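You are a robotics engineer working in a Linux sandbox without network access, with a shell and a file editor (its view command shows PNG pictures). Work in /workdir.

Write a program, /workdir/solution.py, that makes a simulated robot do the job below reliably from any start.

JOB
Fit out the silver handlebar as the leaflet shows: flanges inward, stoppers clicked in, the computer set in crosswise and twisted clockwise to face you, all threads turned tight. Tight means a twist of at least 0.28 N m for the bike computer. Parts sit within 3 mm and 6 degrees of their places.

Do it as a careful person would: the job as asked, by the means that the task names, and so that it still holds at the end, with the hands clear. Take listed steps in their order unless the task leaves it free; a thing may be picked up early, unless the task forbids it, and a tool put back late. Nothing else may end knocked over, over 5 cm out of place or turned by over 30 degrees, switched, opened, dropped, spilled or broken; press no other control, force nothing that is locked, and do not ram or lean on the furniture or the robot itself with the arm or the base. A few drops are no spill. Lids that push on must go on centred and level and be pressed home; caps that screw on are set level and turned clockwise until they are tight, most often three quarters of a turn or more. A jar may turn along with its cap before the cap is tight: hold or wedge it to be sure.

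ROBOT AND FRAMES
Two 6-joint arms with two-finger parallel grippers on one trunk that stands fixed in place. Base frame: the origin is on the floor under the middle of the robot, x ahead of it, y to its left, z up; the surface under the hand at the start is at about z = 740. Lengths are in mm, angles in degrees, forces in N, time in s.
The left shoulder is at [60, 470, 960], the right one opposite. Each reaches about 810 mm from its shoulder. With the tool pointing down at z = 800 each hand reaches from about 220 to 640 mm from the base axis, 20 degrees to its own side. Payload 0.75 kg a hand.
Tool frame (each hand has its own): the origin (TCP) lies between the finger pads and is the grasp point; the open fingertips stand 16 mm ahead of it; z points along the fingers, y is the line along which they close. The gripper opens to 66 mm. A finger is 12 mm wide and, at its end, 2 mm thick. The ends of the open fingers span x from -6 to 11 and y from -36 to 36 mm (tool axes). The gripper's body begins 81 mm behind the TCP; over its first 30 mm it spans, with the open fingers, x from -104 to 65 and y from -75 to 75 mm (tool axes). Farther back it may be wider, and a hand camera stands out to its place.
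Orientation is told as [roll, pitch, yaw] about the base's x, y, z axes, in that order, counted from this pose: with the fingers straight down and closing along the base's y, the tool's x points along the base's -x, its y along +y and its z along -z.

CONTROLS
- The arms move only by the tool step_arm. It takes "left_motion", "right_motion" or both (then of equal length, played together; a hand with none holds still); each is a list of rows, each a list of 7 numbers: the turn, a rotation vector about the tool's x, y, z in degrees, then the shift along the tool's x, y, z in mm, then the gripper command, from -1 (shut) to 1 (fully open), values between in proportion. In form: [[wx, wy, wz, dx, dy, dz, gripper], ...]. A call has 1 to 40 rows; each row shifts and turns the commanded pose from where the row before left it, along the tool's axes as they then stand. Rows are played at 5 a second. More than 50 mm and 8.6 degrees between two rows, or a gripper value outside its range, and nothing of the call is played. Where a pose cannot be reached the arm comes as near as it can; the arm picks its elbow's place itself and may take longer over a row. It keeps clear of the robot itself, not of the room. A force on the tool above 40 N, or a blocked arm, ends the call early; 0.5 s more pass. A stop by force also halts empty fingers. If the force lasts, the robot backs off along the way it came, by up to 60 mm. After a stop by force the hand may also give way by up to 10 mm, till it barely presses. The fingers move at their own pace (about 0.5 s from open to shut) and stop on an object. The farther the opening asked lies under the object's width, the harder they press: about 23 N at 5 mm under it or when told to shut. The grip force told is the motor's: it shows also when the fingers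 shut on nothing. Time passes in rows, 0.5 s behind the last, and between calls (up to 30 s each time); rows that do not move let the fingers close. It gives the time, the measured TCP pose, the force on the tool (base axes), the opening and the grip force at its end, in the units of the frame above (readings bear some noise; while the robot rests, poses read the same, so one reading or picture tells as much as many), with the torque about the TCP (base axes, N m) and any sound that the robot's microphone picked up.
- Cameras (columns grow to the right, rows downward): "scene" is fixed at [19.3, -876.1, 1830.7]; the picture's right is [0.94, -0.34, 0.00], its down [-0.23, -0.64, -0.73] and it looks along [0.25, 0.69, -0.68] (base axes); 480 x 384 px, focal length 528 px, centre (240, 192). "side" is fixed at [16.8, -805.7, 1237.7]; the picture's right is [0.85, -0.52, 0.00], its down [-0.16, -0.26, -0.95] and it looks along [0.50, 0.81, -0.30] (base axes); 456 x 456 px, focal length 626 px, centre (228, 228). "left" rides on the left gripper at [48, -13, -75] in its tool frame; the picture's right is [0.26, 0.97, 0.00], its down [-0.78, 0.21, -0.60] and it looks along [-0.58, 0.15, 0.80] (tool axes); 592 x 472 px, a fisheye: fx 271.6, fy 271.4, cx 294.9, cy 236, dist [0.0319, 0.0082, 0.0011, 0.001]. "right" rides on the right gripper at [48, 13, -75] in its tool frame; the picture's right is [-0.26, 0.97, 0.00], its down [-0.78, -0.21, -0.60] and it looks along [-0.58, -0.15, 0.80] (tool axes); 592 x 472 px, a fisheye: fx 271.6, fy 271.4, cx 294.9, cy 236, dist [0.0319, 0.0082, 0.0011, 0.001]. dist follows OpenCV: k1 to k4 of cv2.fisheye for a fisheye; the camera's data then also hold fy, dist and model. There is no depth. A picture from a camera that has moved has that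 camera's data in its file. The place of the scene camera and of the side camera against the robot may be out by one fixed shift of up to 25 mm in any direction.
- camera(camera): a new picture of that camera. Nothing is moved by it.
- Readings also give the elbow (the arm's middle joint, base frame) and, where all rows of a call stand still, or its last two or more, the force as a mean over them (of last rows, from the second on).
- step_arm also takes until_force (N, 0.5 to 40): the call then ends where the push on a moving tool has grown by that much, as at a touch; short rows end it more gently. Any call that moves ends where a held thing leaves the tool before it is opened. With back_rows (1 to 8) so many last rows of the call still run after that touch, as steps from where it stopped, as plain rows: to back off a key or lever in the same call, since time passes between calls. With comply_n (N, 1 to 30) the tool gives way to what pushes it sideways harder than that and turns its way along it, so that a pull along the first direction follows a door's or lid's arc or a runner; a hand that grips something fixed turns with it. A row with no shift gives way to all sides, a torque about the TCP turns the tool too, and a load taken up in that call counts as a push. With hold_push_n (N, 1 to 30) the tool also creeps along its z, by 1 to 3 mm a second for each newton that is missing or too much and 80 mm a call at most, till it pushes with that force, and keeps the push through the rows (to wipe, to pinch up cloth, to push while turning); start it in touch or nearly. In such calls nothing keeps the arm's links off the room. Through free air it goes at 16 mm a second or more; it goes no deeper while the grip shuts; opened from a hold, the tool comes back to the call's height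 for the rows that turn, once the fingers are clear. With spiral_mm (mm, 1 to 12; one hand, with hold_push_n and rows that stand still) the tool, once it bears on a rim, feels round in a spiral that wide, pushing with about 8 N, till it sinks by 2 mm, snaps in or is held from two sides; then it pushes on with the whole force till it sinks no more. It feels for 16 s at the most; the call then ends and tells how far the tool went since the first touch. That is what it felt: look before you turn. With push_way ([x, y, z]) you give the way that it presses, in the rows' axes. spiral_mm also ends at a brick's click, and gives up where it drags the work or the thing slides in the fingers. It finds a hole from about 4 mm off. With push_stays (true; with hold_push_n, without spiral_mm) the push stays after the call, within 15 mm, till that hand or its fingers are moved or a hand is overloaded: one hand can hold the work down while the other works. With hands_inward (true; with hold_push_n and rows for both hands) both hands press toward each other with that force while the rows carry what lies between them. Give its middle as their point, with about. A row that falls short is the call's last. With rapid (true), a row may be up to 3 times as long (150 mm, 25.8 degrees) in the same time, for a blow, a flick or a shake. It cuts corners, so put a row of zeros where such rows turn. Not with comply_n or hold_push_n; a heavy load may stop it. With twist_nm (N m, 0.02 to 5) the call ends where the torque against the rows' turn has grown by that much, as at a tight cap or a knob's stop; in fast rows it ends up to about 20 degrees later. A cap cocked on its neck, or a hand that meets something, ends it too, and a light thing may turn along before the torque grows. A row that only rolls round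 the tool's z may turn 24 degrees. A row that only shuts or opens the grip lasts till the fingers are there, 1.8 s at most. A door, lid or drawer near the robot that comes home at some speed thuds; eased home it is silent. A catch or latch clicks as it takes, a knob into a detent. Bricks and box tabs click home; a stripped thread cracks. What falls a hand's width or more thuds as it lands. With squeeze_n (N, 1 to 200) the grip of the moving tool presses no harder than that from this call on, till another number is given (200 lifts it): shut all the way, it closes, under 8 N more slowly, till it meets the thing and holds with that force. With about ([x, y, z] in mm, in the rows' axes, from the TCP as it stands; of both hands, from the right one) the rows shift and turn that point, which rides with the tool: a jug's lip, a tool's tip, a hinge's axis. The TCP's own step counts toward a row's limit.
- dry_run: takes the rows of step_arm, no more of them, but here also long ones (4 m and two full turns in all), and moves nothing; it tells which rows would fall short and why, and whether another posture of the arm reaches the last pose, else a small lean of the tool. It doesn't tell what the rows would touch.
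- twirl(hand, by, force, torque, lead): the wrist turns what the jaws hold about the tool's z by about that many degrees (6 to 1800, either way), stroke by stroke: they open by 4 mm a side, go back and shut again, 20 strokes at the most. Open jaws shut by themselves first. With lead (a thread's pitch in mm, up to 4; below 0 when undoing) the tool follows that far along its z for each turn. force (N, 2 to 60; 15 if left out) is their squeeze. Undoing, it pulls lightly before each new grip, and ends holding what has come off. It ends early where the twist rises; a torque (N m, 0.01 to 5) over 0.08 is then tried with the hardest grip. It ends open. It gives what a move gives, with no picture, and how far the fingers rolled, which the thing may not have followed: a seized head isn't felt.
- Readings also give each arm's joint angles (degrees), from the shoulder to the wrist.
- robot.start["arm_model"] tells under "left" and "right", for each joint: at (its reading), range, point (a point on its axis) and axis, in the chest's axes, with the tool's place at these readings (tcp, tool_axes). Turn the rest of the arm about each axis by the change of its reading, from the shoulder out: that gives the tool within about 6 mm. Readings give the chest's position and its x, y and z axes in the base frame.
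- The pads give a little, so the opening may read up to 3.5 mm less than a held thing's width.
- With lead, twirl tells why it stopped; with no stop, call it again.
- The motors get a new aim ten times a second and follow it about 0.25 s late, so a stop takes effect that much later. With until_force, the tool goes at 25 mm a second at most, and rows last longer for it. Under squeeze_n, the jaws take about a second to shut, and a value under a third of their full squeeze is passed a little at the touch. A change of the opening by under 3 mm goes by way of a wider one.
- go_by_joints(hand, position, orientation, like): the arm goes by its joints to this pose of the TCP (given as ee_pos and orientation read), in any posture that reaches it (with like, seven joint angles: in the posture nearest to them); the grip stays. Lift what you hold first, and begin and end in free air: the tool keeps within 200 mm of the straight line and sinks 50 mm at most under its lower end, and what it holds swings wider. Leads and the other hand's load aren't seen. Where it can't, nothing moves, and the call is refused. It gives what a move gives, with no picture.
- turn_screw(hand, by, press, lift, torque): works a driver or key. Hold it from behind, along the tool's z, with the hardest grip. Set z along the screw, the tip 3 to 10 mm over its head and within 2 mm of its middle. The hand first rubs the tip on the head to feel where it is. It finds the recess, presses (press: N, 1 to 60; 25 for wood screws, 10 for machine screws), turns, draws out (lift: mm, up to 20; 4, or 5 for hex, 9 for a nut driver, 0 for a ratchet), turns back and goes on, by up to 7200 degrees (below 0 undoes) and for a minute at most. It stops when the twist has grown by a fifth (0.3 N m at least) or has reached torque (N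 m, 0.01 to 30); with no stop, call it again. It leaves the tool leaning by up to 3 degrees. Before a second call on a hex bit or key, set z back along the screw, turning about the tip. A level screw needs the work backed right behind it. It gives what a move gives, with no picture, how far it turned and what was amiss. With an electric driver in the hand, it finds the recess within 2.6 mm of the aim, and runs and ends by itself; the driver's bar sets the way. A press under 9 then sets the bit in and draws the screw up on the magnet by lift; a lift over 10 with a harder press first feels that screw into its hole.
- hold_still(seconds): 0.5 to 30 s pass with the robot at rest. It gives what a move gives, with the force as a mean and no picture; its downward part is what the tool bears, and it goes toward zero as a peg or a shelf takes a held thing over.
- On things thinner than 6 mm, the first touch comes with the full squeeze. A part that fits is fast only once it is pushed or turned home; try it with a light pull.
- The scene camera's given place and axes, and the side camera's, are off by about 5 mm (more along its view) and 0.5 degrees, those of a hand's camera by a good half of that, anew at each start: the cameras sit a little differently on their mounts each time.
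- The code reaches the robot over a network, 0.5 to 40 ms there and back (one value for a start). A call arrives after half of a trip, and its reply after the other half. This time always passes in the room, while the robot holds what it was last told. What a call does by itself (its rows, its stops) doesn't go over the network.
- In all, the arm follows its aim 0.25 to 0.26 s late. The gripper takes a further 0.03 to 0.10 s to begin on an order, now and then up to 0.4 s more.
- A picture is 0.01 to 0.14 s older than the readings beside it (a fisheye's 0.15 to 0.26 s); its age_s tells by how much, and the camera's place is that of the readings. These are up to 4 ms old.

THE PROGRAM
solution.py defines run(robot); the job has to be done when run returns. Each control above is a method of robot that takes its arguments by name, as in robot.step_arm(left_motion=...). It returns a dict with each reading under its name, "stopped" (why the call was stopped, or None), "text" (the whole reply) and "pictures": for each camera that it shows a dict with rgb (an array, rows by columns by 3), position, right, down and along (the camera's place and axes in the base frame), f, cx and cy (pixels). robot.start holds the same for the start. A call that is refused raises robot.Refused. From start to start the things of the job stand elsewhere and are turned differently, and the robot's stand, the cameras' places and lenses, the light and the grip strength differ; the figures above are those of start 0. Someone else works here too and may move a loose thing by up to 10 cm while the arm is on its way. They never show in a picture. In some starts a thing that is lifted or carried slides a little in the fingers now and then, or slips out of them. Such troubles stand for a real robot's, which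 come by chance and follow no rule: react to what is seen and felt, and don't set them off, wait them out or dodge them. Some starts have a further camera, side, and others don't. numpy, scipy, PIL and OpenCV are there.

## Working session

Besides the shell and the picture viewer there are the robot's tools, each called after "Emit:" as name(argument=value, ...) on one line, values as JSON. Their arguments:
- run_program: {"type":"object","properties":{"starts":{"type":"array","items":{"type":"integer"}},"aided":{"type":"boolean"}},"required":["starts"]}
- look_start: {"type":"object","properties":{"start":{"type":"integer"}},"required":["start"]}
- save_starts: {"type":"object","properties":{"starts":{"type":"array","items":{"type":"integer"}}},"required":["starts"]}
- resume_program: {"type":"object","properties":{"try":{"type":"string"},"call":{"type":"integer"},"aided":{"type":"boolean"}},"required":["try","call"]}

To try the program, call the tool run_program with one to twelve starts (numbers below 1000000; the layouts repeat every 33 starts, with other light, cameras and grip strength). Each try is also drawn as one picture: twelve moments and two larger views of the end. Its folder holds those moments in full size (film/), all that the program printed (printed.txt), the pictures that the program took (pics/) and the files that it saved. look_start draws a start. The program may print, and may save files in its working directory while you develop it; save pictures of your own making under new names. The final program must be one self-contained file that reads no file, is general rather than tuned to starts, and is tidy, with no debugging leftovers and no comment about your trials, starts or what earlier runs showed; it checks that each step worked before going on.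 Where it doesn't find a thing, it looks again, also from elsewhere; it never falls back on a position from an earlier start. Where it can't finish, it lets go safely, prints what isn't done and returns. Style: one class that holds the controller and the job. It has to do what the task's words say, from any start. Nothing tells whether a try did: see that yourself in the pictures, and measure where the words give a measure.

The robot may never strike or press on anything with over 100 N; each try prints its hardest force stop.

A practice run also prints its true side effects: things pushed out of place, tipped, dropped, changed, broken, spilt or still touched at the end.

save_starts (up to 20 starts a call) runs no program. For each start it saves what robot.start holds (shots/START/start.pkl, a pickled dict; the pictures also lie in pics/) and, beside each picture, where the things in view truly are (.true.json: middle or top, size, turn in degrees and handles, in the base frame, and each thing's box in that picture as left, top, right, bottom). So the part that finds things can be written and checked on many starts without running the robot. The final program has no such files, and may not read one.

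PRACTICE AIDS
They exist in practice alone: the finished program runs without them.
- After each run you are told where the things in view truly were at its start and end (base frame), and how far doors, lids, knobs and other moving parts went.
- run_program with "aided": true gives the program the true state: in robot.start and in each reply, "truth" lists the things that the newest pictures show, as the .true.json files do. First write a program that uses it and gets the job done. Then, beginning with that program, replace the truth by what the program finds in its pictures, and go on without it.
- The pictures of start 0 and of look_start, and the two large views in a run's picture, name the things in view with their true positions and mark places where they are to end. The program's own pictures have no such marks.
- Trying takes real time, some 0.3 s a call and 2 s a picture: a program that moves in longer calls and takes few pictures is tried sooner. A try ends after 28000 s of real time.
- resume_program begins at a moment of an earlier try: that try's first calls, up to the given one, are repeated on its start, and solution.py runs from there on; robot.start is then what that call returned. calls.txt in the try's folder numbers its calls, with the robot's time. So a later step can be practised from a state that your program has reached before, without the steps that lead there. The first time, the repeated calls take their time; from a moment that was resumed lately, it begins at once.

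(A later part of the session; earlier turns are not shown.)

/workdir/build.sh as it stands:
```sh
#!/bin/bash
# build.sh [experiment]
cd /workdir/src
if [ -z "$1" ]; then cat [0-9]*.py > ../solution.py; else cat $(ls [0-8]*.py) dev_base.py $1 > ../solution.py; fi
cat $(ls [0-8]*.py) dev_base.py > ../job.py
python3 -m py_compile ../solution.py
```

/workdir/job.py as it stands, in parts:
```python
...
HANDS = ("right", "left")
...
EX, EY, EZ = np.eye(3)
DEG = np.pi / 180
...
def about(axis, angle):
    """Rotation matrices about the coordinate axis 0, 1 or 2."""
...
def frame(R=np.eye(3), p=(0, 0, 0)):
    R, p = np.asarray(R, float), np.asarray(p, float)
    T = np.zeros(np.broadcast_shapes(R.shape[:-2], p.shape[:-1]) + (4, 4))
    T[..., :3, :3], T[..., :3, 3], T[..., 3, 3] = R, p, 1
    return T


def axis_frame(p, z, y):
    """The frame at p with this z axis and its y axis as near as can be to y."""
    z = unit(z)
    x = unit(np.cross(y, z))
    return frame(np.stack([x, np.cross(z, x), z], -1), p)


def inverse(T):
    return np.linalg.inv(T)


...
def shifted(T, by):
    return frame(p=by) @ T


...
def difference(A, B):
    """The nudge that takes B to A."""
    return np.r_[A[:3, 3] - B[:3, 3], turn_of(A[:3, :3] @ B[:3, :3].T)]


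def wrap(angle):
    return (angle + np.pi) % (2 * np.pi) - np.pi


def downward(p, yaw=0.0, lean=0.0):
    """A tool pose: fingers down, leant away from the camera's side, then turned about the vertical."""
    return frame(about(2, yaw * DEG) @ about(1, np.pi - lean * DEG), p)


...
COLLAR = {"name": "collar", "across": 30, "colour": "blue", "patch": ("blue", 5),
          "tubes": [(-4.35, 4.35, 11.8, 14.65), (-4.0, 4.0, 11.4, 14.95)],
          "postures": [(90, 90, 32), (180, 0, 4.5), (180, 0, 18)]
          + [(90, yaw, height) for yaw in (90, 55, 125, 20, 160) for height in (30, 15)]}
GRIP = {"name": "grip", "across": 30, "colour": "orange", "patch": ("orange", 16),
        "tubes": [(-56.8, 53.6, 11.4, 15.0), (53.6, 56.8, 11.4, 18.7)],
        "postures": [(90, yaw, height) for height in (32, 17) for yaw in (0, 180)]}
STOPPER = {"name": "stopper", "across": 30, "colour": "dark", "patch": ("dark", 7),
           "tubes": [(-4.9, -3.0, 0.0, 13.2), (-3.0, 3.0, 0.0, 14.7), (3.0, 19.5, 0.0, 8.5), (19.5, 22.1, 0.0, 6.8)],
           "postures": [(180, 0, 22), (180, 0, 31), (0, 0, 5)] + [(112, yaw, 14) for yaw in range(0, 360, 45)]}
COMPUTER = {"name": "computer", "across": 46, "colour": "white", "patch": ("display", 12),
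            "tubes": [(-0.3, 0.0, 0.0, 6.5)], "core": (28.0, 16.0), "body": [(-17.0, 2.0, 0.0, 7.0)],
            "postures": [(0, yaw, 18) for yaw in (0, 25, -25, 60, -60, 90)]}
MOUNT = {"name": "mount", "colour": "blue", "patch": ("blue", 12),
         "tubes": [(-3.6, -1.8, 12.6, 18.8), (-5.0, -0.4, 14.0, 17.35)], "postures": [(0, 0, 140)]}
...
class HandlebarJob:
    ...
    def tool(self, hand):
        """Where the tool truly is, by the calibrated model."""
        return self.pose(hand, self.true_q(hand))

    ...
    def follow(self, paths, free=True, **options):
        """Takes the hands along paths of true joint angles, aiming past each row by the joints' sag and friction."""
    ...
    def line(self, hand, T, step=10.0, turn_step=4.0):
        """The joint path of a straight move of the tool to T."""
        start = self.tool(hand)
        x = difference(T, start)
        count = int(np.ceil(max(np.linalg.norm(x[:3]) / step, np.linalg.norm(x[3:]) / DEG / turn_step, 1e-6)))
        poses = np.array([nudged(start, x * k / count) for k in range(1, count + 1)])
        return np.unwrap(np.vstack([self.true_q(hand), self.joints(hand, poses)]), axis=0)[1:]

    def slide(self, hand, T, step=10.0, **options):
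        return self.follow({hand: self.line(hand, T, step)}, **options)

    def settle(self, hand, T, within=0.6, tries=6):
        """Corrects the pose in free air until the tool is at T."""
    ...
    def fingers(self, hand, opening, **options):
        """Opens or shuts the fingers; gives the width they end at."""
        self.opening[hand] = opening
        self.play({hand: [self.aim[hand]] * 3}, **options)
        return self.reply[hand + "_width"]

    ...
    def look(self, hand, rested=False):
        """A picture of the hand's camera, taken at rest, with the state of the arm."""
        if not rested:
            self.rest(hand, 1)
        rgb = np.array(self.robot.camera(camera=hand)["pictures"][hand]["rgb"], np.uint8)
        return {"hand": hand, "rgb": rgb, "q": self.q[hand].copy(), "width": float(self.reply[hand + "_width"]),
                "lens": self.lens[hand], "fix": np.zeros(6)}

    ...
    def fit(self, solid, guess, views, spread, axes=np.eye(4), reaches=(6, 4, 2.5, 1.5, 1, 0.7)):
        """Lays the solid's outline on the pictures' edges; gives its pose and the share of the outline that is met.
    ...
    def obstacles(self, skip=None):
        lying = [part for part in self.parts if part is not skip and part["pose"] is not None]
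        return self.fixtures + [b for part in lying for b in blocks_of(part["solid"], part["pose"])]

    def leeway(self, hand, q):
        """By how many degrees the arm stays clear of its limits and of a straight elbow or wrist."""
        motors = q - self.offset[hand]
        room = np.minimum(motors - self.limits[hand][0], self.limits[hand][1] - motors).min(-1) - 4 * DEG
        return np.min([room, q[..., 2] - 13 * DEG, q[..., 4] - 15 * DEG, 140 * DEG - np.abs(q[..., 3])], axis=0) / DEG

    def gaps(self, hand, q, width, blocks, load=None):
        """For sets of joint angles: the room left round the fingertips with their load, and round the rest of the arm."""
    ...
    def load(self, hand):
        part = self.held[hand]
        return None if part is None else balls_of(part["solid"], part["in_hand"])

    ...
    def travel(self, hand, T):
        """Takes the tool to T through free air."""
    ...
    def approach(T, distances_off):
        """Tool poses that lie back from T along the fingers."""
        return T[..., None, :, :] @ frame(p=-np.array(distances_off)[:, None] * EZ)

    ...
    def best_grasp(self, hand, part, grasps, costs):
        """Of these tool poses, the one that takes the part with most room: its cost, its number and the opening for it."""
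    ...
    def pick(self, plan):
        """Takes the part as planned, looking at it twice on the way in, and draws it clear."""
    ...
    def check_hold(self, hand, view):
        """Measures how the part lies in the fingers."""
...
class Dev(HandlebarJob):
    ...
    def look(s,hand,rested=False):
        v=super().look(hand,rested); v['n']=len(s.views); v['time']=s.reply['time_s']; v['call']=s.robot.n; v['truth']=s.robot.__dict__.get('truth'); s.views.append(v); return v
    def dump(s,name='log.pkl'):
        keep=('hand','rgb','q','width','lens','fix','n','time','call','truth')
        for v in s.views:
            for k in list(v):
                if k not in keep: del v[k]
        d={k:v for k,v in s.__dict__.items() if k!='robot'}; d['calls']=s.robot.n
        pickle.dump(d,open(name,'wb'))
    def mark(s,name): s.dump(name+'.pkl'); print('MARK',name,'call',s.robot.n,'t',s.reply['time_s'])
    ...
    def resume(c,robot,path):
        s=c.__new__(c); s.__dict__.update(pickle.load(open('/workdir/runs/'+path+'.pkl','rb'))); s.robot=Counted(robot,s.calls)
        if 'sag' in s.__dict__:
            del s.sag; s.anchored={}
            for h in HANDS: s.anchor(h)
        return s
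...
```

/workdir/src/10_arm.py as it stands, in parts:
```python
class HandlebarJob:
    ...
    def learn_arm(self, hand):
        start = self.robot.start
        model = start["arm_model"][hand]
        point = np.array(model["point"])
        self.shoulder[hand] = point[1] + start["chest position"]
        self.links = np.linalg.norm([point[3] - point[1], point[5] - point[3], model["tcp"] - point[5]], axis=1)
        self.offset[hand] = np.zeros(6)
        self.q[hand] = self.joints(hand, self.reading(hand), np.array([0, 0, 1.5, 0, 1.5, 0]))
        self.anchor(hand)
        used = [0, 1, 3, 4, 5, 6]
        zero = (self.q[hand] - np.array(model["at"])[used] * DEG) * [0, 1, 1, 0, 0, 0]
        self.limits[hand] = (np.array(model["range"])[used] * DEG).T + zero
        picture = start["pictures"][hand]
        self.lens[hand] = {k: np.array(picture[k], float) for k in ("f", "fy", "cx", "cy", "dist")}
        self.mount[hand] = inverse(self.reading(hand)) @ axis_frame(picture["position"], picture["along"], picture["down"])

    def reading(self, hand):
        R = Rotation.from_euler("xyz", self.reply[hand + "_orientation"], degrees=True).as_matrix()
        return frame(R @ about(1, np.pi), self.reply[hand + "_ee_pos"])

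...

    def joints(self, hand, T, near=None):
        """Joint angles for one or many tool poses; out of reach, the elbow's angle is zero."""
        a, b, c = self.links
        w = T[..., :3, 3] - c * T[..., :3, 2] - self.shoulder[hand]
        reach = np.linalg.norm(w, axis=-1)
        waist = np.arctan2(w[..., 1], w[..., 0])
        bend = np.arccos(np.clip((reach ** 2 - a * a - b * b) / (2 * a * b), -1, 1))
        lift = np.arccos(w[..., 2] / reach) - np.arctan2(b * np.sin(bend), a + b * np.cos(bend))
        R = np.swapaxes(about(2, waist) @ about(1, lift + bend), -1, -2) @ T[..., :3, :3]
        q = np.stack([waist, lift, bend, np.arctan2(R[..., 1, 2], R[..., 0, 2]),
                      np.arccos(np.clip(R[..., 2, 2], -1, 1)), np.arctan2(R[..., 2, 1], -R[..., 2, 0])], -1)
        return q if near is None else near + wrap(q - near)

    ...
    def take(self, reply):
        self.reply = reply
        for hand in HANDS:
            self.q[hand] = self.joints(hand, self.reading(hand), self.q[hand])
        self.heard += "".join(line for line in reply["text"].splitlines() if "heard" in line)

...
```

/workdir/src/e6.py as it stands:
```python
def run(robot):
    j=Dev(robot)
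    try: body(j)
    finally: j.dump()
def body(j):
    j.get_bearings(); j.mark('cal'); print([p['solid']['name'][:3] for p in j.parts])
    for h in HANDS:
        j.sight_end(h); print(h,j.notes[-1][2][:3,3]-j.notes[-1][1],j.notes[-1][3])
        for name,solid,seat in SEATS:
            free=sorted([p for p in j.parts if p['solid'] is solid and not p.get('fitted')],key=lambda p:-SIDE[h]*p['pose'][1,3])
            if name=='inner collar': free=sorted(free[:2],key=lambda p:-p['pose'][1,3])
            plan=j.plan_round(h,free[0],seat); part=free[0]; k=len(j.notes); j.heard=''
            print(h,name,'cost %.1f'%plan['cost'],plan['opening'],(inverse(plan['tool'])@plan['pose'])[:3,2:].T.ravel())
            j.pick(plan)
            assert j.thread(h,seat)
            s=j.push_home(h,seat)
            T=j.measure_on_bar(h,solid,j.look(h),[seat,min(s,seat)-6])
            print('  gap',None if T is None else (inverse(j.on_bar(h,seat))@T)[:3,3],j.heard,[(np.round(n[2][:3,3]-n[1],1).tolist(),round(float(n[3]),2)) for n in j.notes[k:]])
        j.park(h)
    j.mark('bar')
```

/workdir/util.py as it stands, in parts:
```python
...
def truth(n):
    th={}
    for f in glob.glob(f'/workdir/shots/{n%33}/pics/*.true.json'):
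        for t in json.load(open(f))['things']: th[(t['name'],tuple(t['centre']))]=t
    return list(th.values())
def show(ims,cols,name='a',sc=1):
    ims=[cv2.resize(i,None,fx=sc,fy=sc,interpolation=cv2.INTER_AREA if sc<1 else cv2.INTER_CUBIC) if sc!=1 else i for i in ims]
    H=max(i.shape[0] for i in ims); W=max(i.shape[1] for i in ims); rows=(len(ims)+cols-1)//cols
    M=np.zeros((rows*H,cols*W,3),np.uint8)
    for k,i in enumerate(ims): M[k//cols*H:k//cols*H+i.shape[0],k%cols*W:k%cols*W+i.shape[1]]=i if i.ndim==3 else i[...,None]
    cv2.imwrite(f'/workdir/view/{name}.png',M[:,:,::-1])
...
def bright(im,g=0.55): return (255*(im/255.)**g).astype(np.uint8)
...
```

```bash
cd /workdir && cat src/ex_lib.py && ls view | head -80 && python3 -c "
import pickle
print(pickle.load(open('mounts.pkl','rb')))"; ls runs/015_start13/pics | head -40; cat runs/015_start13/printed.txt
```

```text
def go(j,T):
    j.follow({h:j.spaced(h,[j.true_q(h),j.joints(h,T[h],j.true_q(h))],30,7) for h in T})
def level(T,flip=1): return axis_frame(T[:3,3],flip*T[:3,2],EZ)
def tr(j,name,near):
    t=min((t for t in j.views[-1]['truth'] if t['name']==name),key=lambda t:np.linalg.norm(np.array(t['centre'])-near)); return (t['centre'],t['yaw'],t['tilt'])
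def snap(j,h): j.rest(h,1); return j.look(h)
def pick(j,h,solid,C,along=0,name=''):
    V=[]; go(j,{h:shifted(holding(C,along),[0,0,170])})
    for up,ro in ((70,-25),(70,10),(30,0)):
        go(j,{h:shifted(holding(C,along,ro),[0,0,up])}); V.append(snap(j,h))
        C,sh=j.fit(solid,C,V,[5,5,5,5,5,.1]); C=level(C)
    print(name,C[:3,3],C[:3,2],sh,tr(j,name,C[:3,3]))
    G=holding(C,along); j.opening[h]=46
    j.slide(h,shifted(G,[0,0,18])); j.slide(h,G,5); j.settle(h,G,1,3); j.say(h,'at',(C,G))
    j.fingers(h,0); j.say(h,'shut',(C,G)); I=inverse(j.tool(h))@C
    j.slide(h,shifted(G,[0,0,40])); go(j,{h:shifted(G,[0,0,170])}); v=snap(j,h)
    F,sh=j.fit(solid,j.tool(h)@I,[v],[2,2,2,5,5,.1]); F=inverse(j.tool(h))@F; print('inhand',I[:3,3],I[:3,2],'->',F[:3,3],F[:3,2],sh)
    return F
def thread(j,h,B,I,front,to,name):
    at=lambda s: B@frame(p=[0,0,s])@inverse(I); ref=(B,at(0))
    go(j,{h:shifted(at(-front-18),[0,0,70])}); j.slide(h,at(-front-18)); j.slide(h,at(-front-6),3); j.say(h,'pre',ref); j.look(h)
    j.slide(h,at(-front+12),3,free=False); j.say(h,'try',ref); j.look(h)
    s=(inverse(B)@j.tool(h)@I)[2,3]
    if s<-front+4:
        j.slide(h,at(-front-4),3,free=False)
        j.play({h:[j.aim[h]]*3},hold_push_n=6,spiral_mm=4,push_way=list(I[:3,2])); j.say(h,'spiral',ref); j.look(h); j.anchor(h)
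    home(j,h,B,I,to,name)
def home(j,h,B,I,to,name):
    ref=(B,B@inverse(I)); T0=j.tool(h); s0=(inverse(B)@T0@I)[2,3]
    for s in list(np.arange(to+8,s0+3,-25)[::-1])+[to+20]:
        st=j.slide(h,shifted(T0,(s-s0)*B[:3,2]),5,free=False); j.say(h,'s=%d'%s,ref)
        if st: break
    j.look(h); print(tr(j,name,j.tool(h)[:3,3]))
    j.slide(h,shifted(j.tool(h),-.5*B[:3,2]),free=False); j.fingers(h,42); j.say(h,'open',ref)
    j.slide(h,shifted(j.tool(h),[0,0,70])); snap(j,h); print(tr(j,name,j.tool(h)[:3,3]))
a.png
b.png
mask_left.png
mask_right.png
scene_0.png
scene_1.png
scene_2.png
side_0.png
side_1.png
side_2.png
{0: (670, 85), 3: (620, 85), 4: (620, 35), 7: (620, 35), 14: (620, 35), 23: (620, 35), 26: (620, 35), 29: (620, 35), 12: (670, -65), 18: (670, -65), 11: (670, -115), 22: (670, -115), 5: (620, -15), 19: (620, -15), 20: (620, -15), 21: (620, -15), 25: (620, -15), 27: (620, -15), 32: (620, -15), 8: (620, -65), 9: (620, -65), 16: (620, -65), 2: (620, -115), 31: (620, -115), 1: (570, -15), 6: (570, -15), 10: (570, -15), 15: (570, -15), 17: (570, -15), 28: (570, -15), 30: (570, -15), 13: (570, -115), 24: (570, -115)}
054_right.json
054_right.png
057_right.json
057_right.png
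061_right.json
061_right.png
066_right.json
066_right.png
069_right.json
069_right.png
073_right.json
073_right.png
079_right.json
079_right.png
085_right.json
085_right.png
090_right.json
090_right.png
092_right.json
092_right.png
094_right.json
094_right.png
096_right.json
096_right.png
098_right.json
098_right.png
101_right.json
101_right.png
103_right.json
103_right.png
105_right.json
105_right.png
107_right.json
107_right.png
109_right.json
109_right.png
112_right.json
112_right.png
114_right.json
114_right.png
M [ 562.88 -115.57  885.75] 0.9459459
M [ 565.88 -116.69  881.81] 0.626324
M [ 565.83 -116.73  881.89] 0.69086546
C [ 443.38 -284.77  756.11] 1.0
  STOPPED 56 stopped in row 5 (right hand): the force on the tool passed its limit at 53 N (the readings are from after the stop); the commanded pose is now the me
C [ 443.5  -284.8   756.66] 0.9305556
  STOPPED 59 stopped in row 3 (right hand): the force on the tool passed its limit at 47 N (the readings are from after the stop); the commanded pose is now the me
C [ 443.57 -284.8   757.11] 0.89506173
  STOPPED 62 stopped in row 7 (right hand): the force on the tool passed its limit at 44 N (the readings are from after the stop); the commanded pose is now the me
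  STOPPED 63 stopped in row 4 (right hand): the force on the tool passed its limit at 48 N (the readings are from after the stop); the commanded pose is now the me
  STOPPED 64 stopped in row 5 (right hand): the force on the tool passed its limit at 51 N (the readings are from after the stop); the commanded pose is now the me
  STOPPED 65 stopped in row 5 (right hand): the force on the tool passed its limit at 52 N (the readings are from after the stop); the commanded pose is now the me
at #65 [  1.04   5.27 116.17  -3.85   1.65   4.2 ] F [0.35 6.   4.9 ] w 64.9
0.1
  STOPPED 68 stopped in row 7 (right hand): the force on the tool passed its limit at 51 N (the readings are from after the stop); the commanded pose is now the me
inhand [-0.68 -0.12 -0.25 -0.16  0.51  3.44] 0.3007869
MARK c call 73 t 87.8
z25 [-8.35 -5.77 12.34] [ 0.65  0.7  90.09] F [-1.2, -1.3, 0.5] Tq [-0.06, 0.02, -0.05] ([446.0, -284.0, 750.0], 22.0, 0) []
z20 [-6.26 -4.45 12.79] [ 0.29  0.39 90.12] F [-0.9, 0.1, 0.8] Tq [-0.01, 0.07, 0.01] ([446.0, -284.0, 750.0], 22.0, 0) []
z15 [-3.95 -3.73  7.8 ] [ 0.2   0.39 90.2 ] F [-1.6, -1.4, 0.3] Tq [-0.03, -0.07, -0.01] ([446.0, -284.0, 750.0], 22.0, 0) []
z10 [-3.97 -3.64  7.89] [ 0.2   0.29 90.21] F [-2.0, -1.6, 0.6] Tq [-0.01, -0.06, 0.01] ([446.0, -284.0, 750.0], 22.0, 0) []
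z5 [-3.89 -2.71 -7.85] [ 1.1   0.62 90.24] F [-2.4, -1.6, -0.3] Tq [0.05, -0.01, -0.03] ([446.0, -284.0, 750.0], 22.0, 0) []
z0 [-1.92 -2.07 -6.75] [ 0.73  0.51 90.08] F [-3.8, -3.0, -0.2] Tq [0.06, -0.03, 0.06] ([446.0, -284.0, 750.0], 22.0, 0) []
yaw80 [ -0.76  -3.57 -11.3 ] [ 0.83  0.74 80.19] F [8.8, 5.5, 2.3] Tq [-0.02, 0.06, 0.07] ([446.0, -284.0, 750.0], 22.0, 0) []
yaw70 [ -2.19  -2.68 -11.09] [ 0.83  0.72 70.31] F [9.3, 5.3, 2.1] Tq [-0.02, 0.06, 0.06] ([446.0, -284.0, 750.0], 22.0, 0) []
yaw60 [ -1.37  -3.11 -13.19] [ 0.47  1.25 60.24] F [5.8, 4.2, -0.1] Tq [0.02, -0.03, 0.01] ([446.0, -284.0, 750.0], 22.0, 0) []
yaw50 [ -0.39  -1.01 -13.83] [ 0.41  0.95 50.08] F [8.9, 4.9, 1.4] Tq [-0.03, 0.08, 0.03] ([446.0, -284.0, 750.0], 22.0, 0) []
yaw40 [  0.77  -2.93 -13.31] [ 0.    1.02 40.25] F [3.3, 2.5, -1.0] Tq [0.02, 0.04, 0.04] ([446.0, -284.0, 750.0], 22.0, 0) []
yaw30 [ 1.97 -2.94 -7.31] [-0.08  0.36 30.14] F [-4.2, -3.5, -1.4] Tq [-0.03, 0.06, 0.05] ([446.0, -284.0, 750.0], 22.0, 0) []
yaw20 [ 0.42 -4.42 -7.43] [-0.62  0.69 20.2 ] F [-6.6, -6.2, -2.9] Tq [0.05, -0.02, 0.06] ([446.0, -284.0, 750.0], 22.0, 0) []
yaw10 [  1.14  -2.1  -10.56] [-0.46  0.62  9.93] F [5.0, 3.6, 1.8] Tq [-0.06, 0.05, 0.03] ([446.0, -284.0, 750.0], 22.0, 0) []
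yaw0 [ 0.3  -6.54 -6.55] [-0.81  0.46  0.08] F [-2.8, -3.7, -0.7] Tq [0.03, 0.01, 0.04] ([446.0, -284.0, 750.0], 22.0, 0) []
yaw-10 [ -8.44 -12.95 -16.23] [-0.89  0.58 -9.83] F [4.7, 3.3, -0.2] Tq [0.01, -0.04, 0.06] ([446.0, -284.0, 750.0], 22.0, 0) []
yaw-20 [-16.48 -21.13  -5.39] [ -0.35  -0.15 -19.95] F [-5.1, -4.0, -0.5] Tq [0.05, 0.02, 0.07] ([446.0, -284.0, 750.0], 22.0, 0) []
yaw-30 [-27.07 -31.13 -33.73] [ -2.14   0.34 -30.1 ] F [6.3, 4.7, 0.3] Tq [0.0, 0.05, 0.02] ([446.0, -284.0, 750.0], 22.0, 0) []
yaw-40 [-33.39 -38.43 -25.25] [ -0.91  -0.33 -39.93] F [6.0, 4.6, 0.5] Tq [0.02, -0.07, 0.0] ([446.0, -284.0, 750.0], 22.0, 0) []
open [-34.23 -37.93 -17.4 ] [ -0.35  -0.22 -40.51] F [6.0, 4.6, 0.5] Tq [0.02, -0.07, 0.0] ([446.0, -284.0, 750.0], 22.0, 0) []
up [-46.2  -51.96  16.69] [ -1.46  -0.32 -39.83] F [6.0, 4.6, 0.5] Tq [0.02, -0.07, 0.0] ([446.0, -284.0, 750.0], 22.0, 0) []
```

View /workdir/runs/016_start26/film.png

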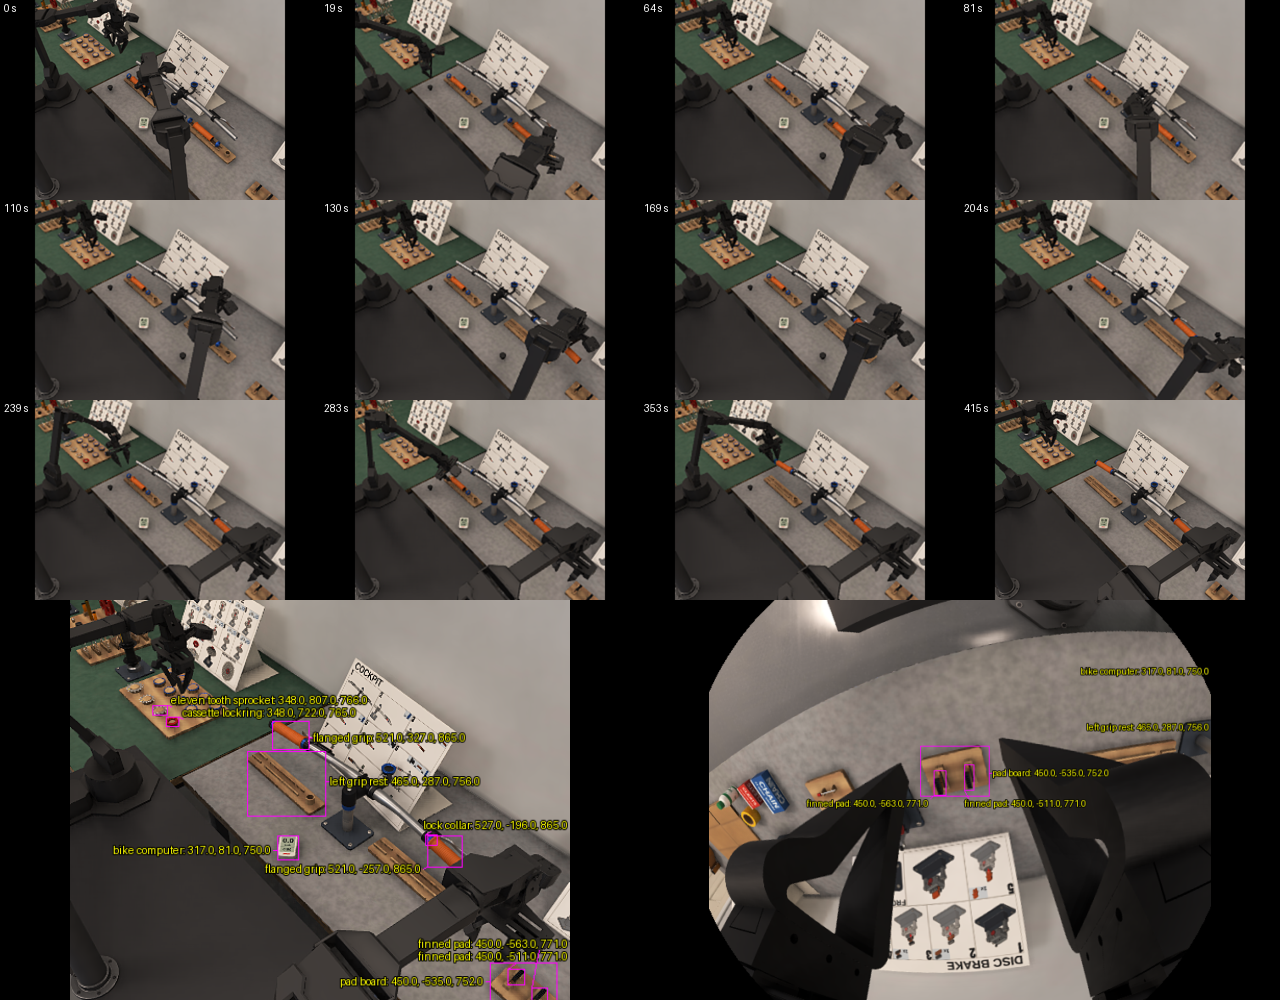

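```bash
cd /workdir && python3 -c "
from util import *
ims=[cv2.imread(f'runs/015_start13/pics/{n}_right.png')[:,:,::-1] for n in ('054','057','061','094')]
show([bright(i,.7) for i in ims],2,'a',1.3)
"; ls pics | head -30
```

```text
(no output)
```

View /workdir/view/a.png

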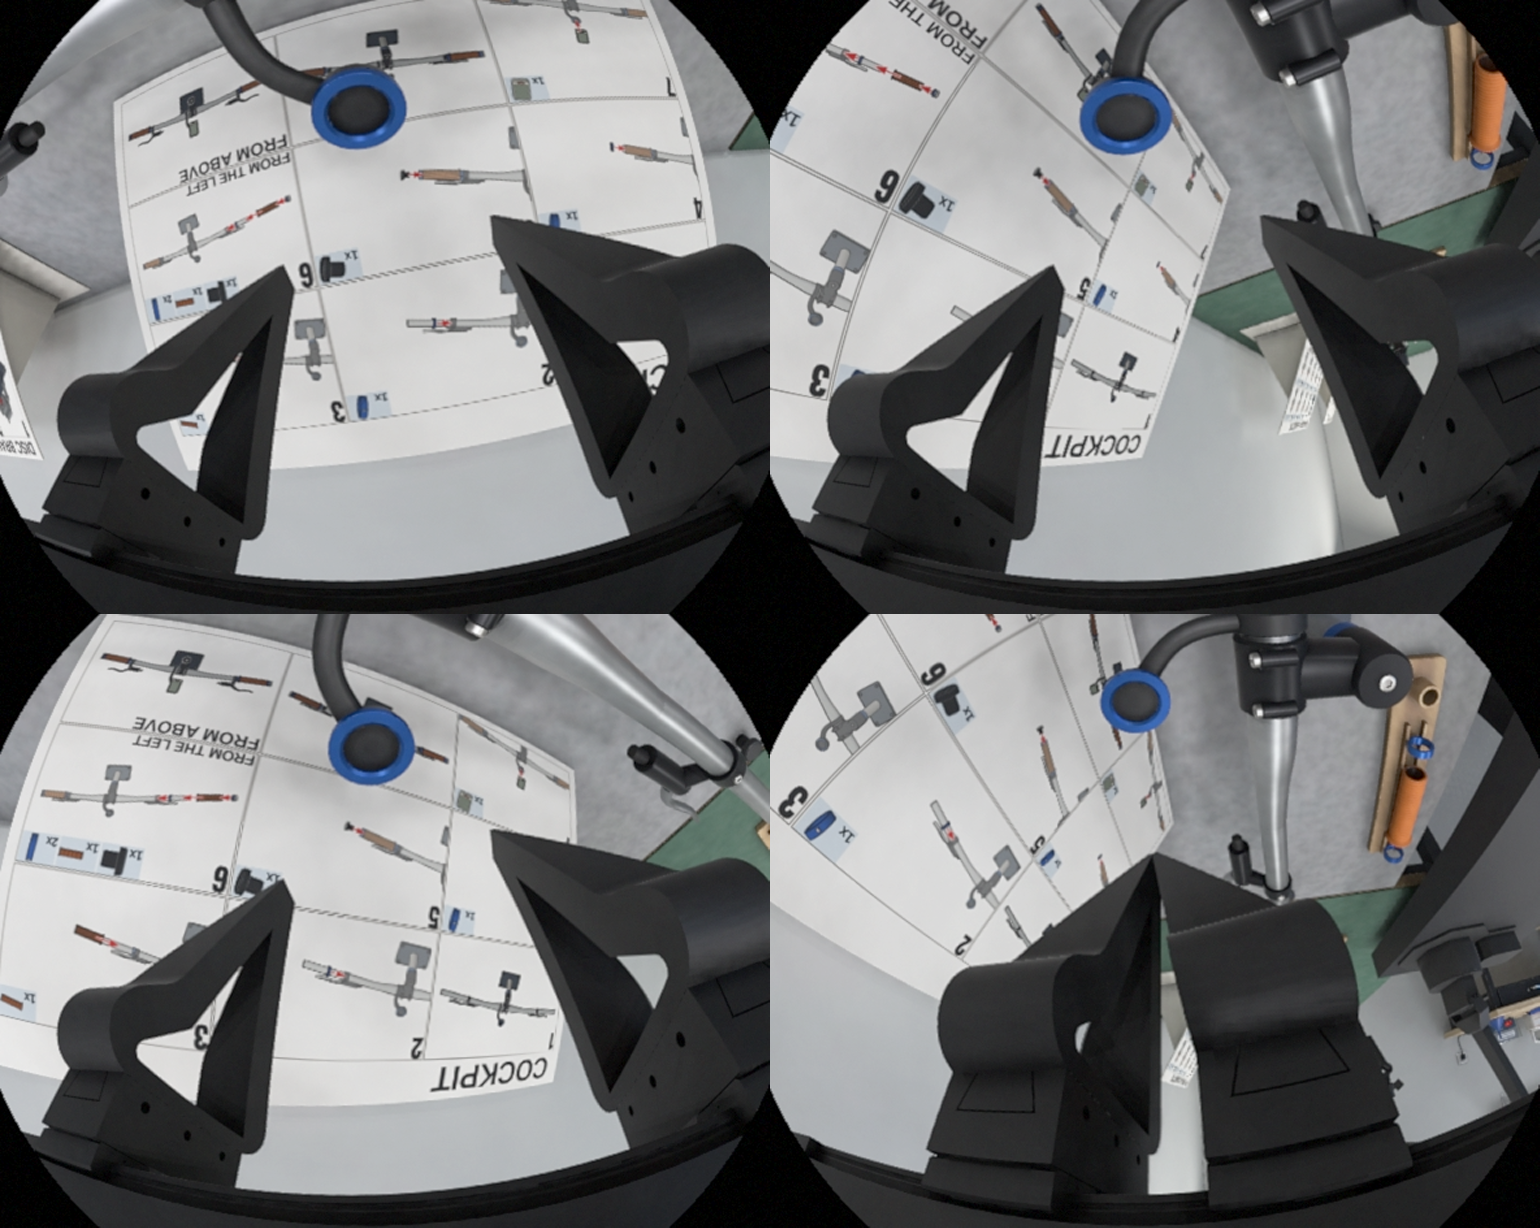

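```bash
cd /workdir && python3 - <<'E'
import re
p='src/10_arm.py'; s=open(p).read()
s=s.replace("self.q[hand] = self.joints(hand, self.reading(hand), self.q[hand])","self.q[hand] = self.joints(hand, self.reading(hand))")
s=s.replace("self.q[hand] = self.joints(hand, self.reading(hand), np.array([0, 0, 1.5, 0, 1.5, 0]))","self.q[hand] = self.joints(hand, self.reading(hand))")
s=s.replace("def joints(self, hand, T, near=None):","def joints(self, hand, T):")
s=s.replace("""        q = np.stack([waist, lift, bend, np.arctan2(R[..., 1, 2], R[..., 0, 2]),
                      np.arccos(np.clip(R[..., 2, 2], -1, 1)), np.arctan2(R[..., 2, 1], -R[..., 2, 0])], -1)
        return q if near is None else near + wrap(q - near)""","""        return np.stack([waist, lift, bend, np.arctan2(R[..., 1, 2], R[..., 0, 2]),
                         np.arccos(np.clip(R[..., 2, 2], -1, 1)), np.arctan2(R[..., 2, 1], -R[..., 2, 0])], -1)""")
open(p,'w').write(s)
E
./build.sh e6.py; cat > t9.py <<'E'
from util import *
j=load('016_start28',False,'cal')
print(j.stand[:3,3], j.limits['right']/DEG, j.offset)
c=[p for p in j.parts if p['solid']['name']=='computer'][0]; print(c['pose'])
print([t for t in truth(28) if 'computer' in t['name']])
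def clasp(flip,lean,x,z): return downward((x,0,z),flip,lean)@frame(p=(-3.5,0,-6))
for h in HANDS:
  for flip in (0,180):
    for lean in (-60,-45,-30,0,20,30,40,45,50,55):
      for x in (0,-20 if flip==0 else 20):
        G=clasp(flip,lean,x,-4)
        yaws=np.arange(120,-41,-10.)
        T=j.stand@frame(about(2,yaws*DEG),(0,0,13))@G
        q=j.joints(h,T); lw=j.leeway(h,q); tips,body=j.gaps(h,q,50,j.fixtures)
        ok=(lw>0)&(body>2)
        if ok.any(): print(h,flip,lean,x,''.join('#' if o else ('c' if l>0 else '.') for o,l in zip(ok,lw)))
print(yaws)
E
python3 t9.py
```

```text
[569.91 -13.87 882.65] [[-175.    -92.83   -9.16 -175.   -105.   -175.  ]
 [ 175.     81.17  166.84  175.    126.    175.  ]] {'right': array([-0.01, -0.  , -0.01,  0.01,  0.01, -0.03]), 'left': array([-0.01,  0.  , -0.01,  0.03, -0.02,  0.02])}
[[  0.57  -0.82  -0.01 315.04]
 [  0.82   0.57   0.01 -50.45]
 [  0.    -0.01   1.   758.04]
 [  0.     0.     0.     1.  ]]
[{'name': 'bike computer', 'centre': [313.0, -51.0, 750.0], 'size': [46.0, 70.0, 20.0], 'yaw': -35.0, 'tilt': 0, 'foot_top_z': [740.0, 760.0], 'box': [123, 28, 191, 95]}]
right 0 30 0 ......####.......
right 0 30 -20 .....#######.....
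right 0 40 0 ....#########....
right 0 40 -20 ...##########....
right 0 45 0 ....#########....
right 0 45 -20 ...##########....
right 0 50 0 ...##########....
right 0 50 -20 ...########ccc...
right 0 55 0 ...c###..ccccc...
right 0 55 -20 ...c###..#cccc...
right 180 -45 0 ...c####.##cc....
right 180 -45 20 ....####.#ccc....
right 180 -30 0 ......##.##......
left 0 -60 0 ccc#.............
left 0 -60 -20 cc#..............
left 0 -45 0 ###..............
left 0 -45 -20 ##...............
left 0 30 -20 ...............##
left 0 40 0 ..............###
left 0 40 -20 .............####
left 0 45 0 .............####
left 0 45 -20 ............#####
left 0 50 0 .............####
left 0 50 -20 ............cc###
left 0 55 0 ............ccc#.
left 0 55 -20 ............ccc#.
left 180 -60 0 ............ccc#.
left 180 -45 0 .............c##.
left 180 -45 20 ..............c#.
left 180 30 20 #................
left 180 40 0 ##...............
left 180 40 20 ###..............
left 180 45 0 ###..............
left 180 45 20 ###..............
left 180 50 0 ###..............
left 180 50 20 ####.............
left 180 55 0 ###..............
left 180 55 20 ####.............
[120. 110. 100.  90.  80.  70.  60.  50.  40.  30.  20.  10.   0. -10. -20. -30. -40.]
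```

```bash
cd /workdir && cat > src/e7.py <<'E'
def run(robot):
    j=Dev.resume(robot,'016_start28/cal')
    for p in j.parts: p['solid']={s['name']:s for s in (COLLAR,GRIP,STOPPER,COMPUTER)}[p['solid']['name']]
    try: body(j)
    finally: j.dump()
def tr(j,name):
    t=[t for t in j.views[-1]['truth'] or [] if t['name']==name]; return (t[0]['centre'],t[0]['yaw'],t[0]['tilt']) if t else None
def clasp(flip,lean,x,z): return downward((x,0,z),flip,lean)@frame(p=(-3.5,0,-6))
def body(j):
    h='right'; M=frame(p=j.stand[:3,3]); V=[]; G=clasp(0,45,-15,-4)
    for yaw,lean in ((30,35),(60,40),(80,45)):
        j.travel(h,shifted(M@frame(about(2,yaw*DEG))@clasp(0,lean,-25,0),[-10,0,55])); V.append(j.look(h))
        M,sh=j.fit(MOUNT,M,V,[3,3,3,1,1,.1]); M=frame(p=M[:3,3]); print('M',M[:3,3],sh)
    part=[p for p in j.parts if p['solid'] is COMPUTER][0]
    part['pose']=axis_frame(part['pose'][:3,3],EZ,part['pose'][:3,1])
    b=j.best_grasp(h,part,np.array([part['pose']@G]),np.zeros(1)); print(b)
    j.pick({'hand':h,'part':part,'pose':part['pose'],'tool':part['pose']@G,'opening':62})
    at=lambda z,yaw: M@frame(about(2,yaw*DEG),[0,0,z])@inverse(part['in_hand'])
    j.travel(h,at(45,85)); I=part['in_hand']; print(j.check_hold(h,j.look(h)),difference(inverse(I)@part['in_hand'],np.eye(4))*np.repeat([1,1/DEG],3),j.notes[-1][3],tr(j,'bike computer'),(j.tool(h)@part['in_hand'])[:3,3])
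    j.slide(h,at(28,90)); j.settle(h,at(28,90)); j.M=M; j.mark('c')
    def rep(tag):
        r=j.reply; j.look(h); T=inverse(M)@j.tool(h)@part['in_hand']; e=Rotation.from_matrix(T[:3,:3]).as_euler('xyz',degrees=True)
        print(tag,T[:3,3].round(1),e.round(1),'F',r[h+'_force'],'Tq',r[h+'_wrist_torque'],tr(j,'bike computer'),j.heard); j.heard=''
    def do(T,step=5,ts=4,**o): j.follow({h:j.line(h,T,step,ts)},free=False,**o)
    for z in (22,17,12,7,2):
        do(at(z,90),3); rep('z%d'%z)
    for yaw in range(80,-25,-10):
        do(at(4,yaw)); rep('yaw%d'%yaw)
    j.held[h]=None; j.fingers(h,62); rep('open')
    j.slide(h,shifted(j.tool(h),[-20,0,40])); rep('up')
E
./build.sh e7.py
```

```text
(no output)
```

Emit:
resume_program(try="016_start28", call=41, aided=true)

```text
start 28: the program crashed; ended at 47 s after 9 calls; force stops 0; side effects: none; picture: runs/017_start28/film.png
truly, at the start (base frame, mm): lock collar middle [284.0, 338.0, 772.0], turned -173.0 degrees; lock collar middle [310.0, 152.0, 772.0], turned 8.0 degrees; flanged grip middle [297.0, 245.0, 772.0], turned 4.0 degrees; lock collar middle [308.0, -142.0, 772.0], turned -173.0 degrees; lock collar middle [336.0, -328.0, 772.0], turned 8.0 degrees; flanged grip middle [322.0, -235.0, 772.0], turned 4.0 degrees; bar end stopper middle [418.0, 36.0, 761.0], turned -66.0 degrees; bar end stopper middle [423.0, -390.0, 753.0], turned 61.0 degrees; bike computer middle [313.0, -51.0, 750.0], turned -35.0 degrees; left grip rest middle [302.0, 208.0, 756.0], turned -82.0 degrees; right grip rest middle [327.0, -272.0, 756.0], turned -81.0 degrees; handlebar leaflet middle [654.0, 18.0, 873.0], turned -102.0 degrees
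truly, at the end (base frame, mm): lock collar middle [284.0, 338.0, 772.0], turned -173.0 degrees; lock collar middle [310.0, 152.0, 772.0], turned 8.0 degrees; flanged grip middle [297.0, 245.0, 772.0], turned 4.0 degrees; lock collar middle [308.0, -142.0, 772.0], turned -173.0 degrees; lock collar middle [336.0, -328.0, 772.0], turned 8.0 degrees; flanged grip middle [322.0, -235.0, 772.0], turned 4.0 degrees; bar end stopper middle [418.0, 36.0, 761.0], turned -66.0 degrees; bar end stopper middle [423.0, -390.0, 753.0], turned 61.0 degrees; bike computer middle [313.0, -51.0, 750.0], turned -35.0 degrees; handlebar leaflet middle [654.0, 18.0, 873.0], turned -102.0 degrees; cassette lockring middle [298.0, 672.0, 765.0], turned -90.0 degrees; sprocket spacer middle [380.0, 692.0, 767.0], turned -90.0 degrees; sprocket spacer middle [450.0, 656.0, 767.0], turned -90.0 degrees; eleven tooth sprocket middle [298.0, 757.0, 766.0], turned -90.0 degrees; right grip rest middle [327.0, -272.0, 756.0], turned -81.0 degrees; sprocket spacer middle [450.0, 728.0, 767.0], turned -90.0 degrees
M [568.16 -14.28 883.92] 0.8666667
M [568.91 -14.17 883.11] 0.8547297
M [568.77 -14.33 883.16] 0.85487527
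None
Traceback (most recent call last):
  File "solution.py", line 1153, in run
    try: body(j)
         ~~~~^^^
  File "solution.py", line 1166, in body
    j.pick({'hand':h,'part':part,'pose':part['pose'],'tool':part['pose']@G,'opening':62})
    ~~~~~~^^^^^^^^^^^^^^^^^^^^^^^^^^^^^^^^^^^^^^^^^^^^^^^^^^^^^^^^^^^^^^^^^^^^^^^^^^^^^^^
  File "solution.py", line 1000, in pick
    self.travel(hand, self.approach(plan["tool"], [70])[0])
    ~~~~~~~~~~~^^^^^^^^^^^^^^^^^^^^^^^^^^^^^^^^^^^^^^^^^^^^
  File "solution.py", line 849, in travel
    raise RuntimeError(f"the {hand} hand finds no free way")
RuntimeError: the right hand finds no free way
```

```bash
cd /workdir && cat > t9.py <<'E'
from util import *
j=load('016_start28',False,'cal')
for p in j.parts: p['solid']={s['name']:s for s in (COLLAR,GRIP,STOPPER,COMPUTER)}[p['solid']['name']]
c=[p for p in j.parts if p['solid']['name']=='computer'][0]
def clasp(flip,lean,x,z): return downward((x,0,z),flip,lean)@frame(p=(-3.5,0,-6))
for h in HANDS:
  for flip in (0,180):
    for lean in (-45,-30,0,20,30,35,40,45,50):
      for x in (0,-20 if flip==0 else 20):
        G=c['pose']@clasp(flip,lean,x,-4)
        q=j.joints(h,j.approach(G,(0,30,70))); lw=j.leeway(h,q); tips,body=j.gaps(h,q,56,j.obstacles(c))
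        if lw[0]>-15: print(h,flip,lean,x,lw,tips,body,(q[0]/DEG).round())
E
python3 t9.py
```

```text
right 0 -30 0 [ -6.35 -13.28 -13.  ] [ 3.78 29.79 59.1 ] [ -5.25 -13.16 -13.  ] [ 58.  83.  19.   1. 108.   3.]
right 0 -30 -20 [  1.53  -1.05 -13.  ] [ 3.78 29.76 59.65] [ 13.86  -0.51 -12.37] [58. 76. 35.  1. 99.  3.]
right 0 0 0 [21.92 25.25 29.17] [ 4.77 34.77 73.51] [21.64 23.19 40.56] [59. 55. 71. -1. 54.  4.]
right 0 0 -20 [25.02 28.49 32.63] [ 4.77 34.77 57.48] [25.67 27.1  48.2 ] [59. 52. 77. -1. 51.  4.]
right 0 20 0 [ 7.49 10.01 14.08] [ 3.68 31.87 53.2 ] [28.34 39.72 58.15] [59. 47. 91. -5. 22.  8.]
right 0 20 -20 [ 4.8   7.56 11.98] [ 3.68 25.46 39.41] [12.55 25.49 47.42] [60. 44. 96. -6. 20.  9.]
right 0 30 0 [-8.44 -6.7  -3.47] [ 3.53 29.51 41.23] [17.86 26.45 41.3 ] [ 60.  45.  99. -24.   7.  28.]
right 0 30 -20 [-10.67  -8.87  -5.36] [ 3.53 17.9  30.02] [ 3.64 15.49 32.61] [ 60.  43. 104. -40.   4.  44.]
right 0 35 0 [-11.11 -11.63 -11.11] [ 3.55 28.12 34.89] [13.59 19.7  31.04] [  60.   45.  103. -128.    4.  131.]
right 0 35 -20 [ -8.98 -10.16 -11.37] [ 3.55 14.5  25.17] [-0.42 10.46 23.62] [  60.   43.  108. -148.    6.  151.]
right 180 -30 0 [-9.59 -7.88 -4.64] [ 3.78 29.76 42.11] [17.92  9.2  13.06] [  60.   45.  101.  -30.    5. -146.]
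right 180 -30 20 [-7.12 -5.57 -2.63] [ 3.78 29.76 55.  ] [27.18 20.56 20.37] [  60.   47.   96.  -19.    8. -157.]
right 180 0 0 [-3.1  -3.12 -3.14] [ 4.77 34.77 73.27] [37.68 46.79 48.96] [  59.   54.   73.   -1.   53. -176.]
right 180 0 20 [-3.29 -3.3  -3.32] [ 4.77 34.77 55.6 ] [32.66 36.02 38.6 ] [  59.   57.   66.   -1.   57. -176.]
right 180 20 0 [-4.01 -3.98 -3.94] [ 3.68 31.87 47.17] [27.88 17.84  8.  ] [  58.   69.   46.    1.   86. -177.]
right 180 20 20 [-4.06 -4.02 -5.02] [ 3.68 31.87 31.87] [ 8.3  -1.4  -2.44] [  58.   74.   35.    1.   91. -177.]
right 180 30 0 [ -4.01 -11.79 -13.  ] [ 3.53 29.51 52.65] [13.8  -0.55 -0.06] [  58.   80.   25.    1.  105. -177.]
left 0 -45 0 [10.01 13.63 18.03] [ 4.14 25.35 25.64] [-17.04 -18.69 -17.3 ] [-50.  67.  60. -56.  55. -70.]
left 0 -45 -20 [ 9.03 12.8  17.38] [ 4.14 25.35 39.59] [-13.38 -17.55 -18.54] [-52.  68.  57. -56.  54. -72.]
left 0 -30 0 [11.95 15.87 20.63] [ 3.78 29.76 37.81] [ -5.25 -17.01 -14.25] [-54.  65.  56. -36.  53. -89.]
left 0 -30 -20 [10.57 14.6  19.5 ] [ 3.78 29.76 54.02] [ 13.86  -0.51 -16.74] [-56.  67.  53. -35.  53. -91.]
left 0 0 0 [ 5.23  8.05 11.03] [ 4.77 34.77 73.51] [21.64 23.19 40.56] [ -64.   72.   36.    0.   71. -119.]
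left 0 0 -20 [1.91 4.65 7.33] [ 4.77 34.77 57.48] [25.67 27.1  48.2 ] [ -65.   76.   29.    0.   75. -121.]
left 0 20 0 [-13.63 -13.   -13.  ] [ 3.83 31.5  67.42] [32.93 38.08 50.32] [ -69.   91.    0.   17.  100. -124.]
left 0 20 -20 [-13.61 -13.   -13.  ] [ 4.04 31.19 53.49] [26.09 24.74 36.46] [ -71.   91.    0.   17.  100. -125.]
left 0 30 0 [-14.91 -13.   -13.  ] [ 4.67 29.51 54.5 ] [27.15 19.66 29.67] [ -72.   92.    0.   25.  105. -125.]
left 0 30 -20 [-14.87 -13.   -13.  ] [ 5.14 29.51 41.03] [12.91  6.67 17.75] [ -73.   92.    0.   24.  106. -126.]
left 180 0 0 [4.16 6.96 9.85] [ 4.77 34.77 73.27] [37.68 46.79 48.96] [-64.  73.  34.   0.  72.  60.]
left 180 0 20 [ 7.02  9.89 12.99] [ 4.77 34.77 55.6 ] [32.66 36.02 38.6 ] [-63.  70.  40.   0.  70.  62.]
left 180 20 0 [11.14 14.98 19.59] [ 3.68 31.87 47.17] [27.88 17.84  8.  ] [-58.  66.  50. -22.  57.  78.]
left 180 20 20 [12.74 16.51 21.04] [ 3.68 31.87 31.87] [ 8.3  -1.4  -2.44] [-56.  65.  54. -22.  56.  81.]
left 180 30 0 [11.97 15.89 20.65] [ 3.53 29.51 36.5 ] [ 13.8   -0.55 -14.25] [-55.  65.  55. -36.  53.  90.]
left 180 30 20 [13.21 17.03 21.67] [ 3.53 29.51 23.36] [ -5.28 -16.97 -13.95] [-53.  64.  58. -36.  53.  93.]
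left 180 35 0 [11.81 15.68 20.4 ] [ 3.55 28.12 31.99] [  7.46  -8.56 -18.34] [-53.  66.  57. -43.  53.  97.]
left 180 35 20 [12.91 16.67 21.24] [ 3.55 28.12 20.22] [-11.08 -18.59 -10.95] [-51.  65.  59. -43.  53.  99.]
left 180 40 0 [11.29 15.07 19.67] [ 3.63 26.61 28.08] [  1.65 -15.12 -16.66] [-52.  66.  58. -50.  54. 103.]
left 180 40 20 [12.27 15.91 20.35] [ 3.63 26.45 17.86] [-15.77 -17.06 -11.01] [-49.  65.  60. -50.  54. 106.]
left 180 45 0 [10.44 14.06 18.46] [ 3.79 25.   24.79] [ -3.55 -18.69 -17.3 ] [-50.  67.  59. -56.  55. 109.]
left 180 45 20 [11.3  14.78 19.  ] [ 3.79 24.34 16.25] [-18.6  -18.41 -10.86] [-48.  66.  61. -56.  56. 112.]
left 180 50 0 [ 9.26 12.68 16.82] [ 4.   23.29 22.12] [ -8.07 -18.89 -18.38] [-49.  68.  60. -62.  57. 115.]
left 180 50 20 [10.02 13.3  17.24] [ 4.   21.66 15.3 ] [-18.81 -17.85  -5.71] [-47.  67.  62. -62.  58. 117.]
```

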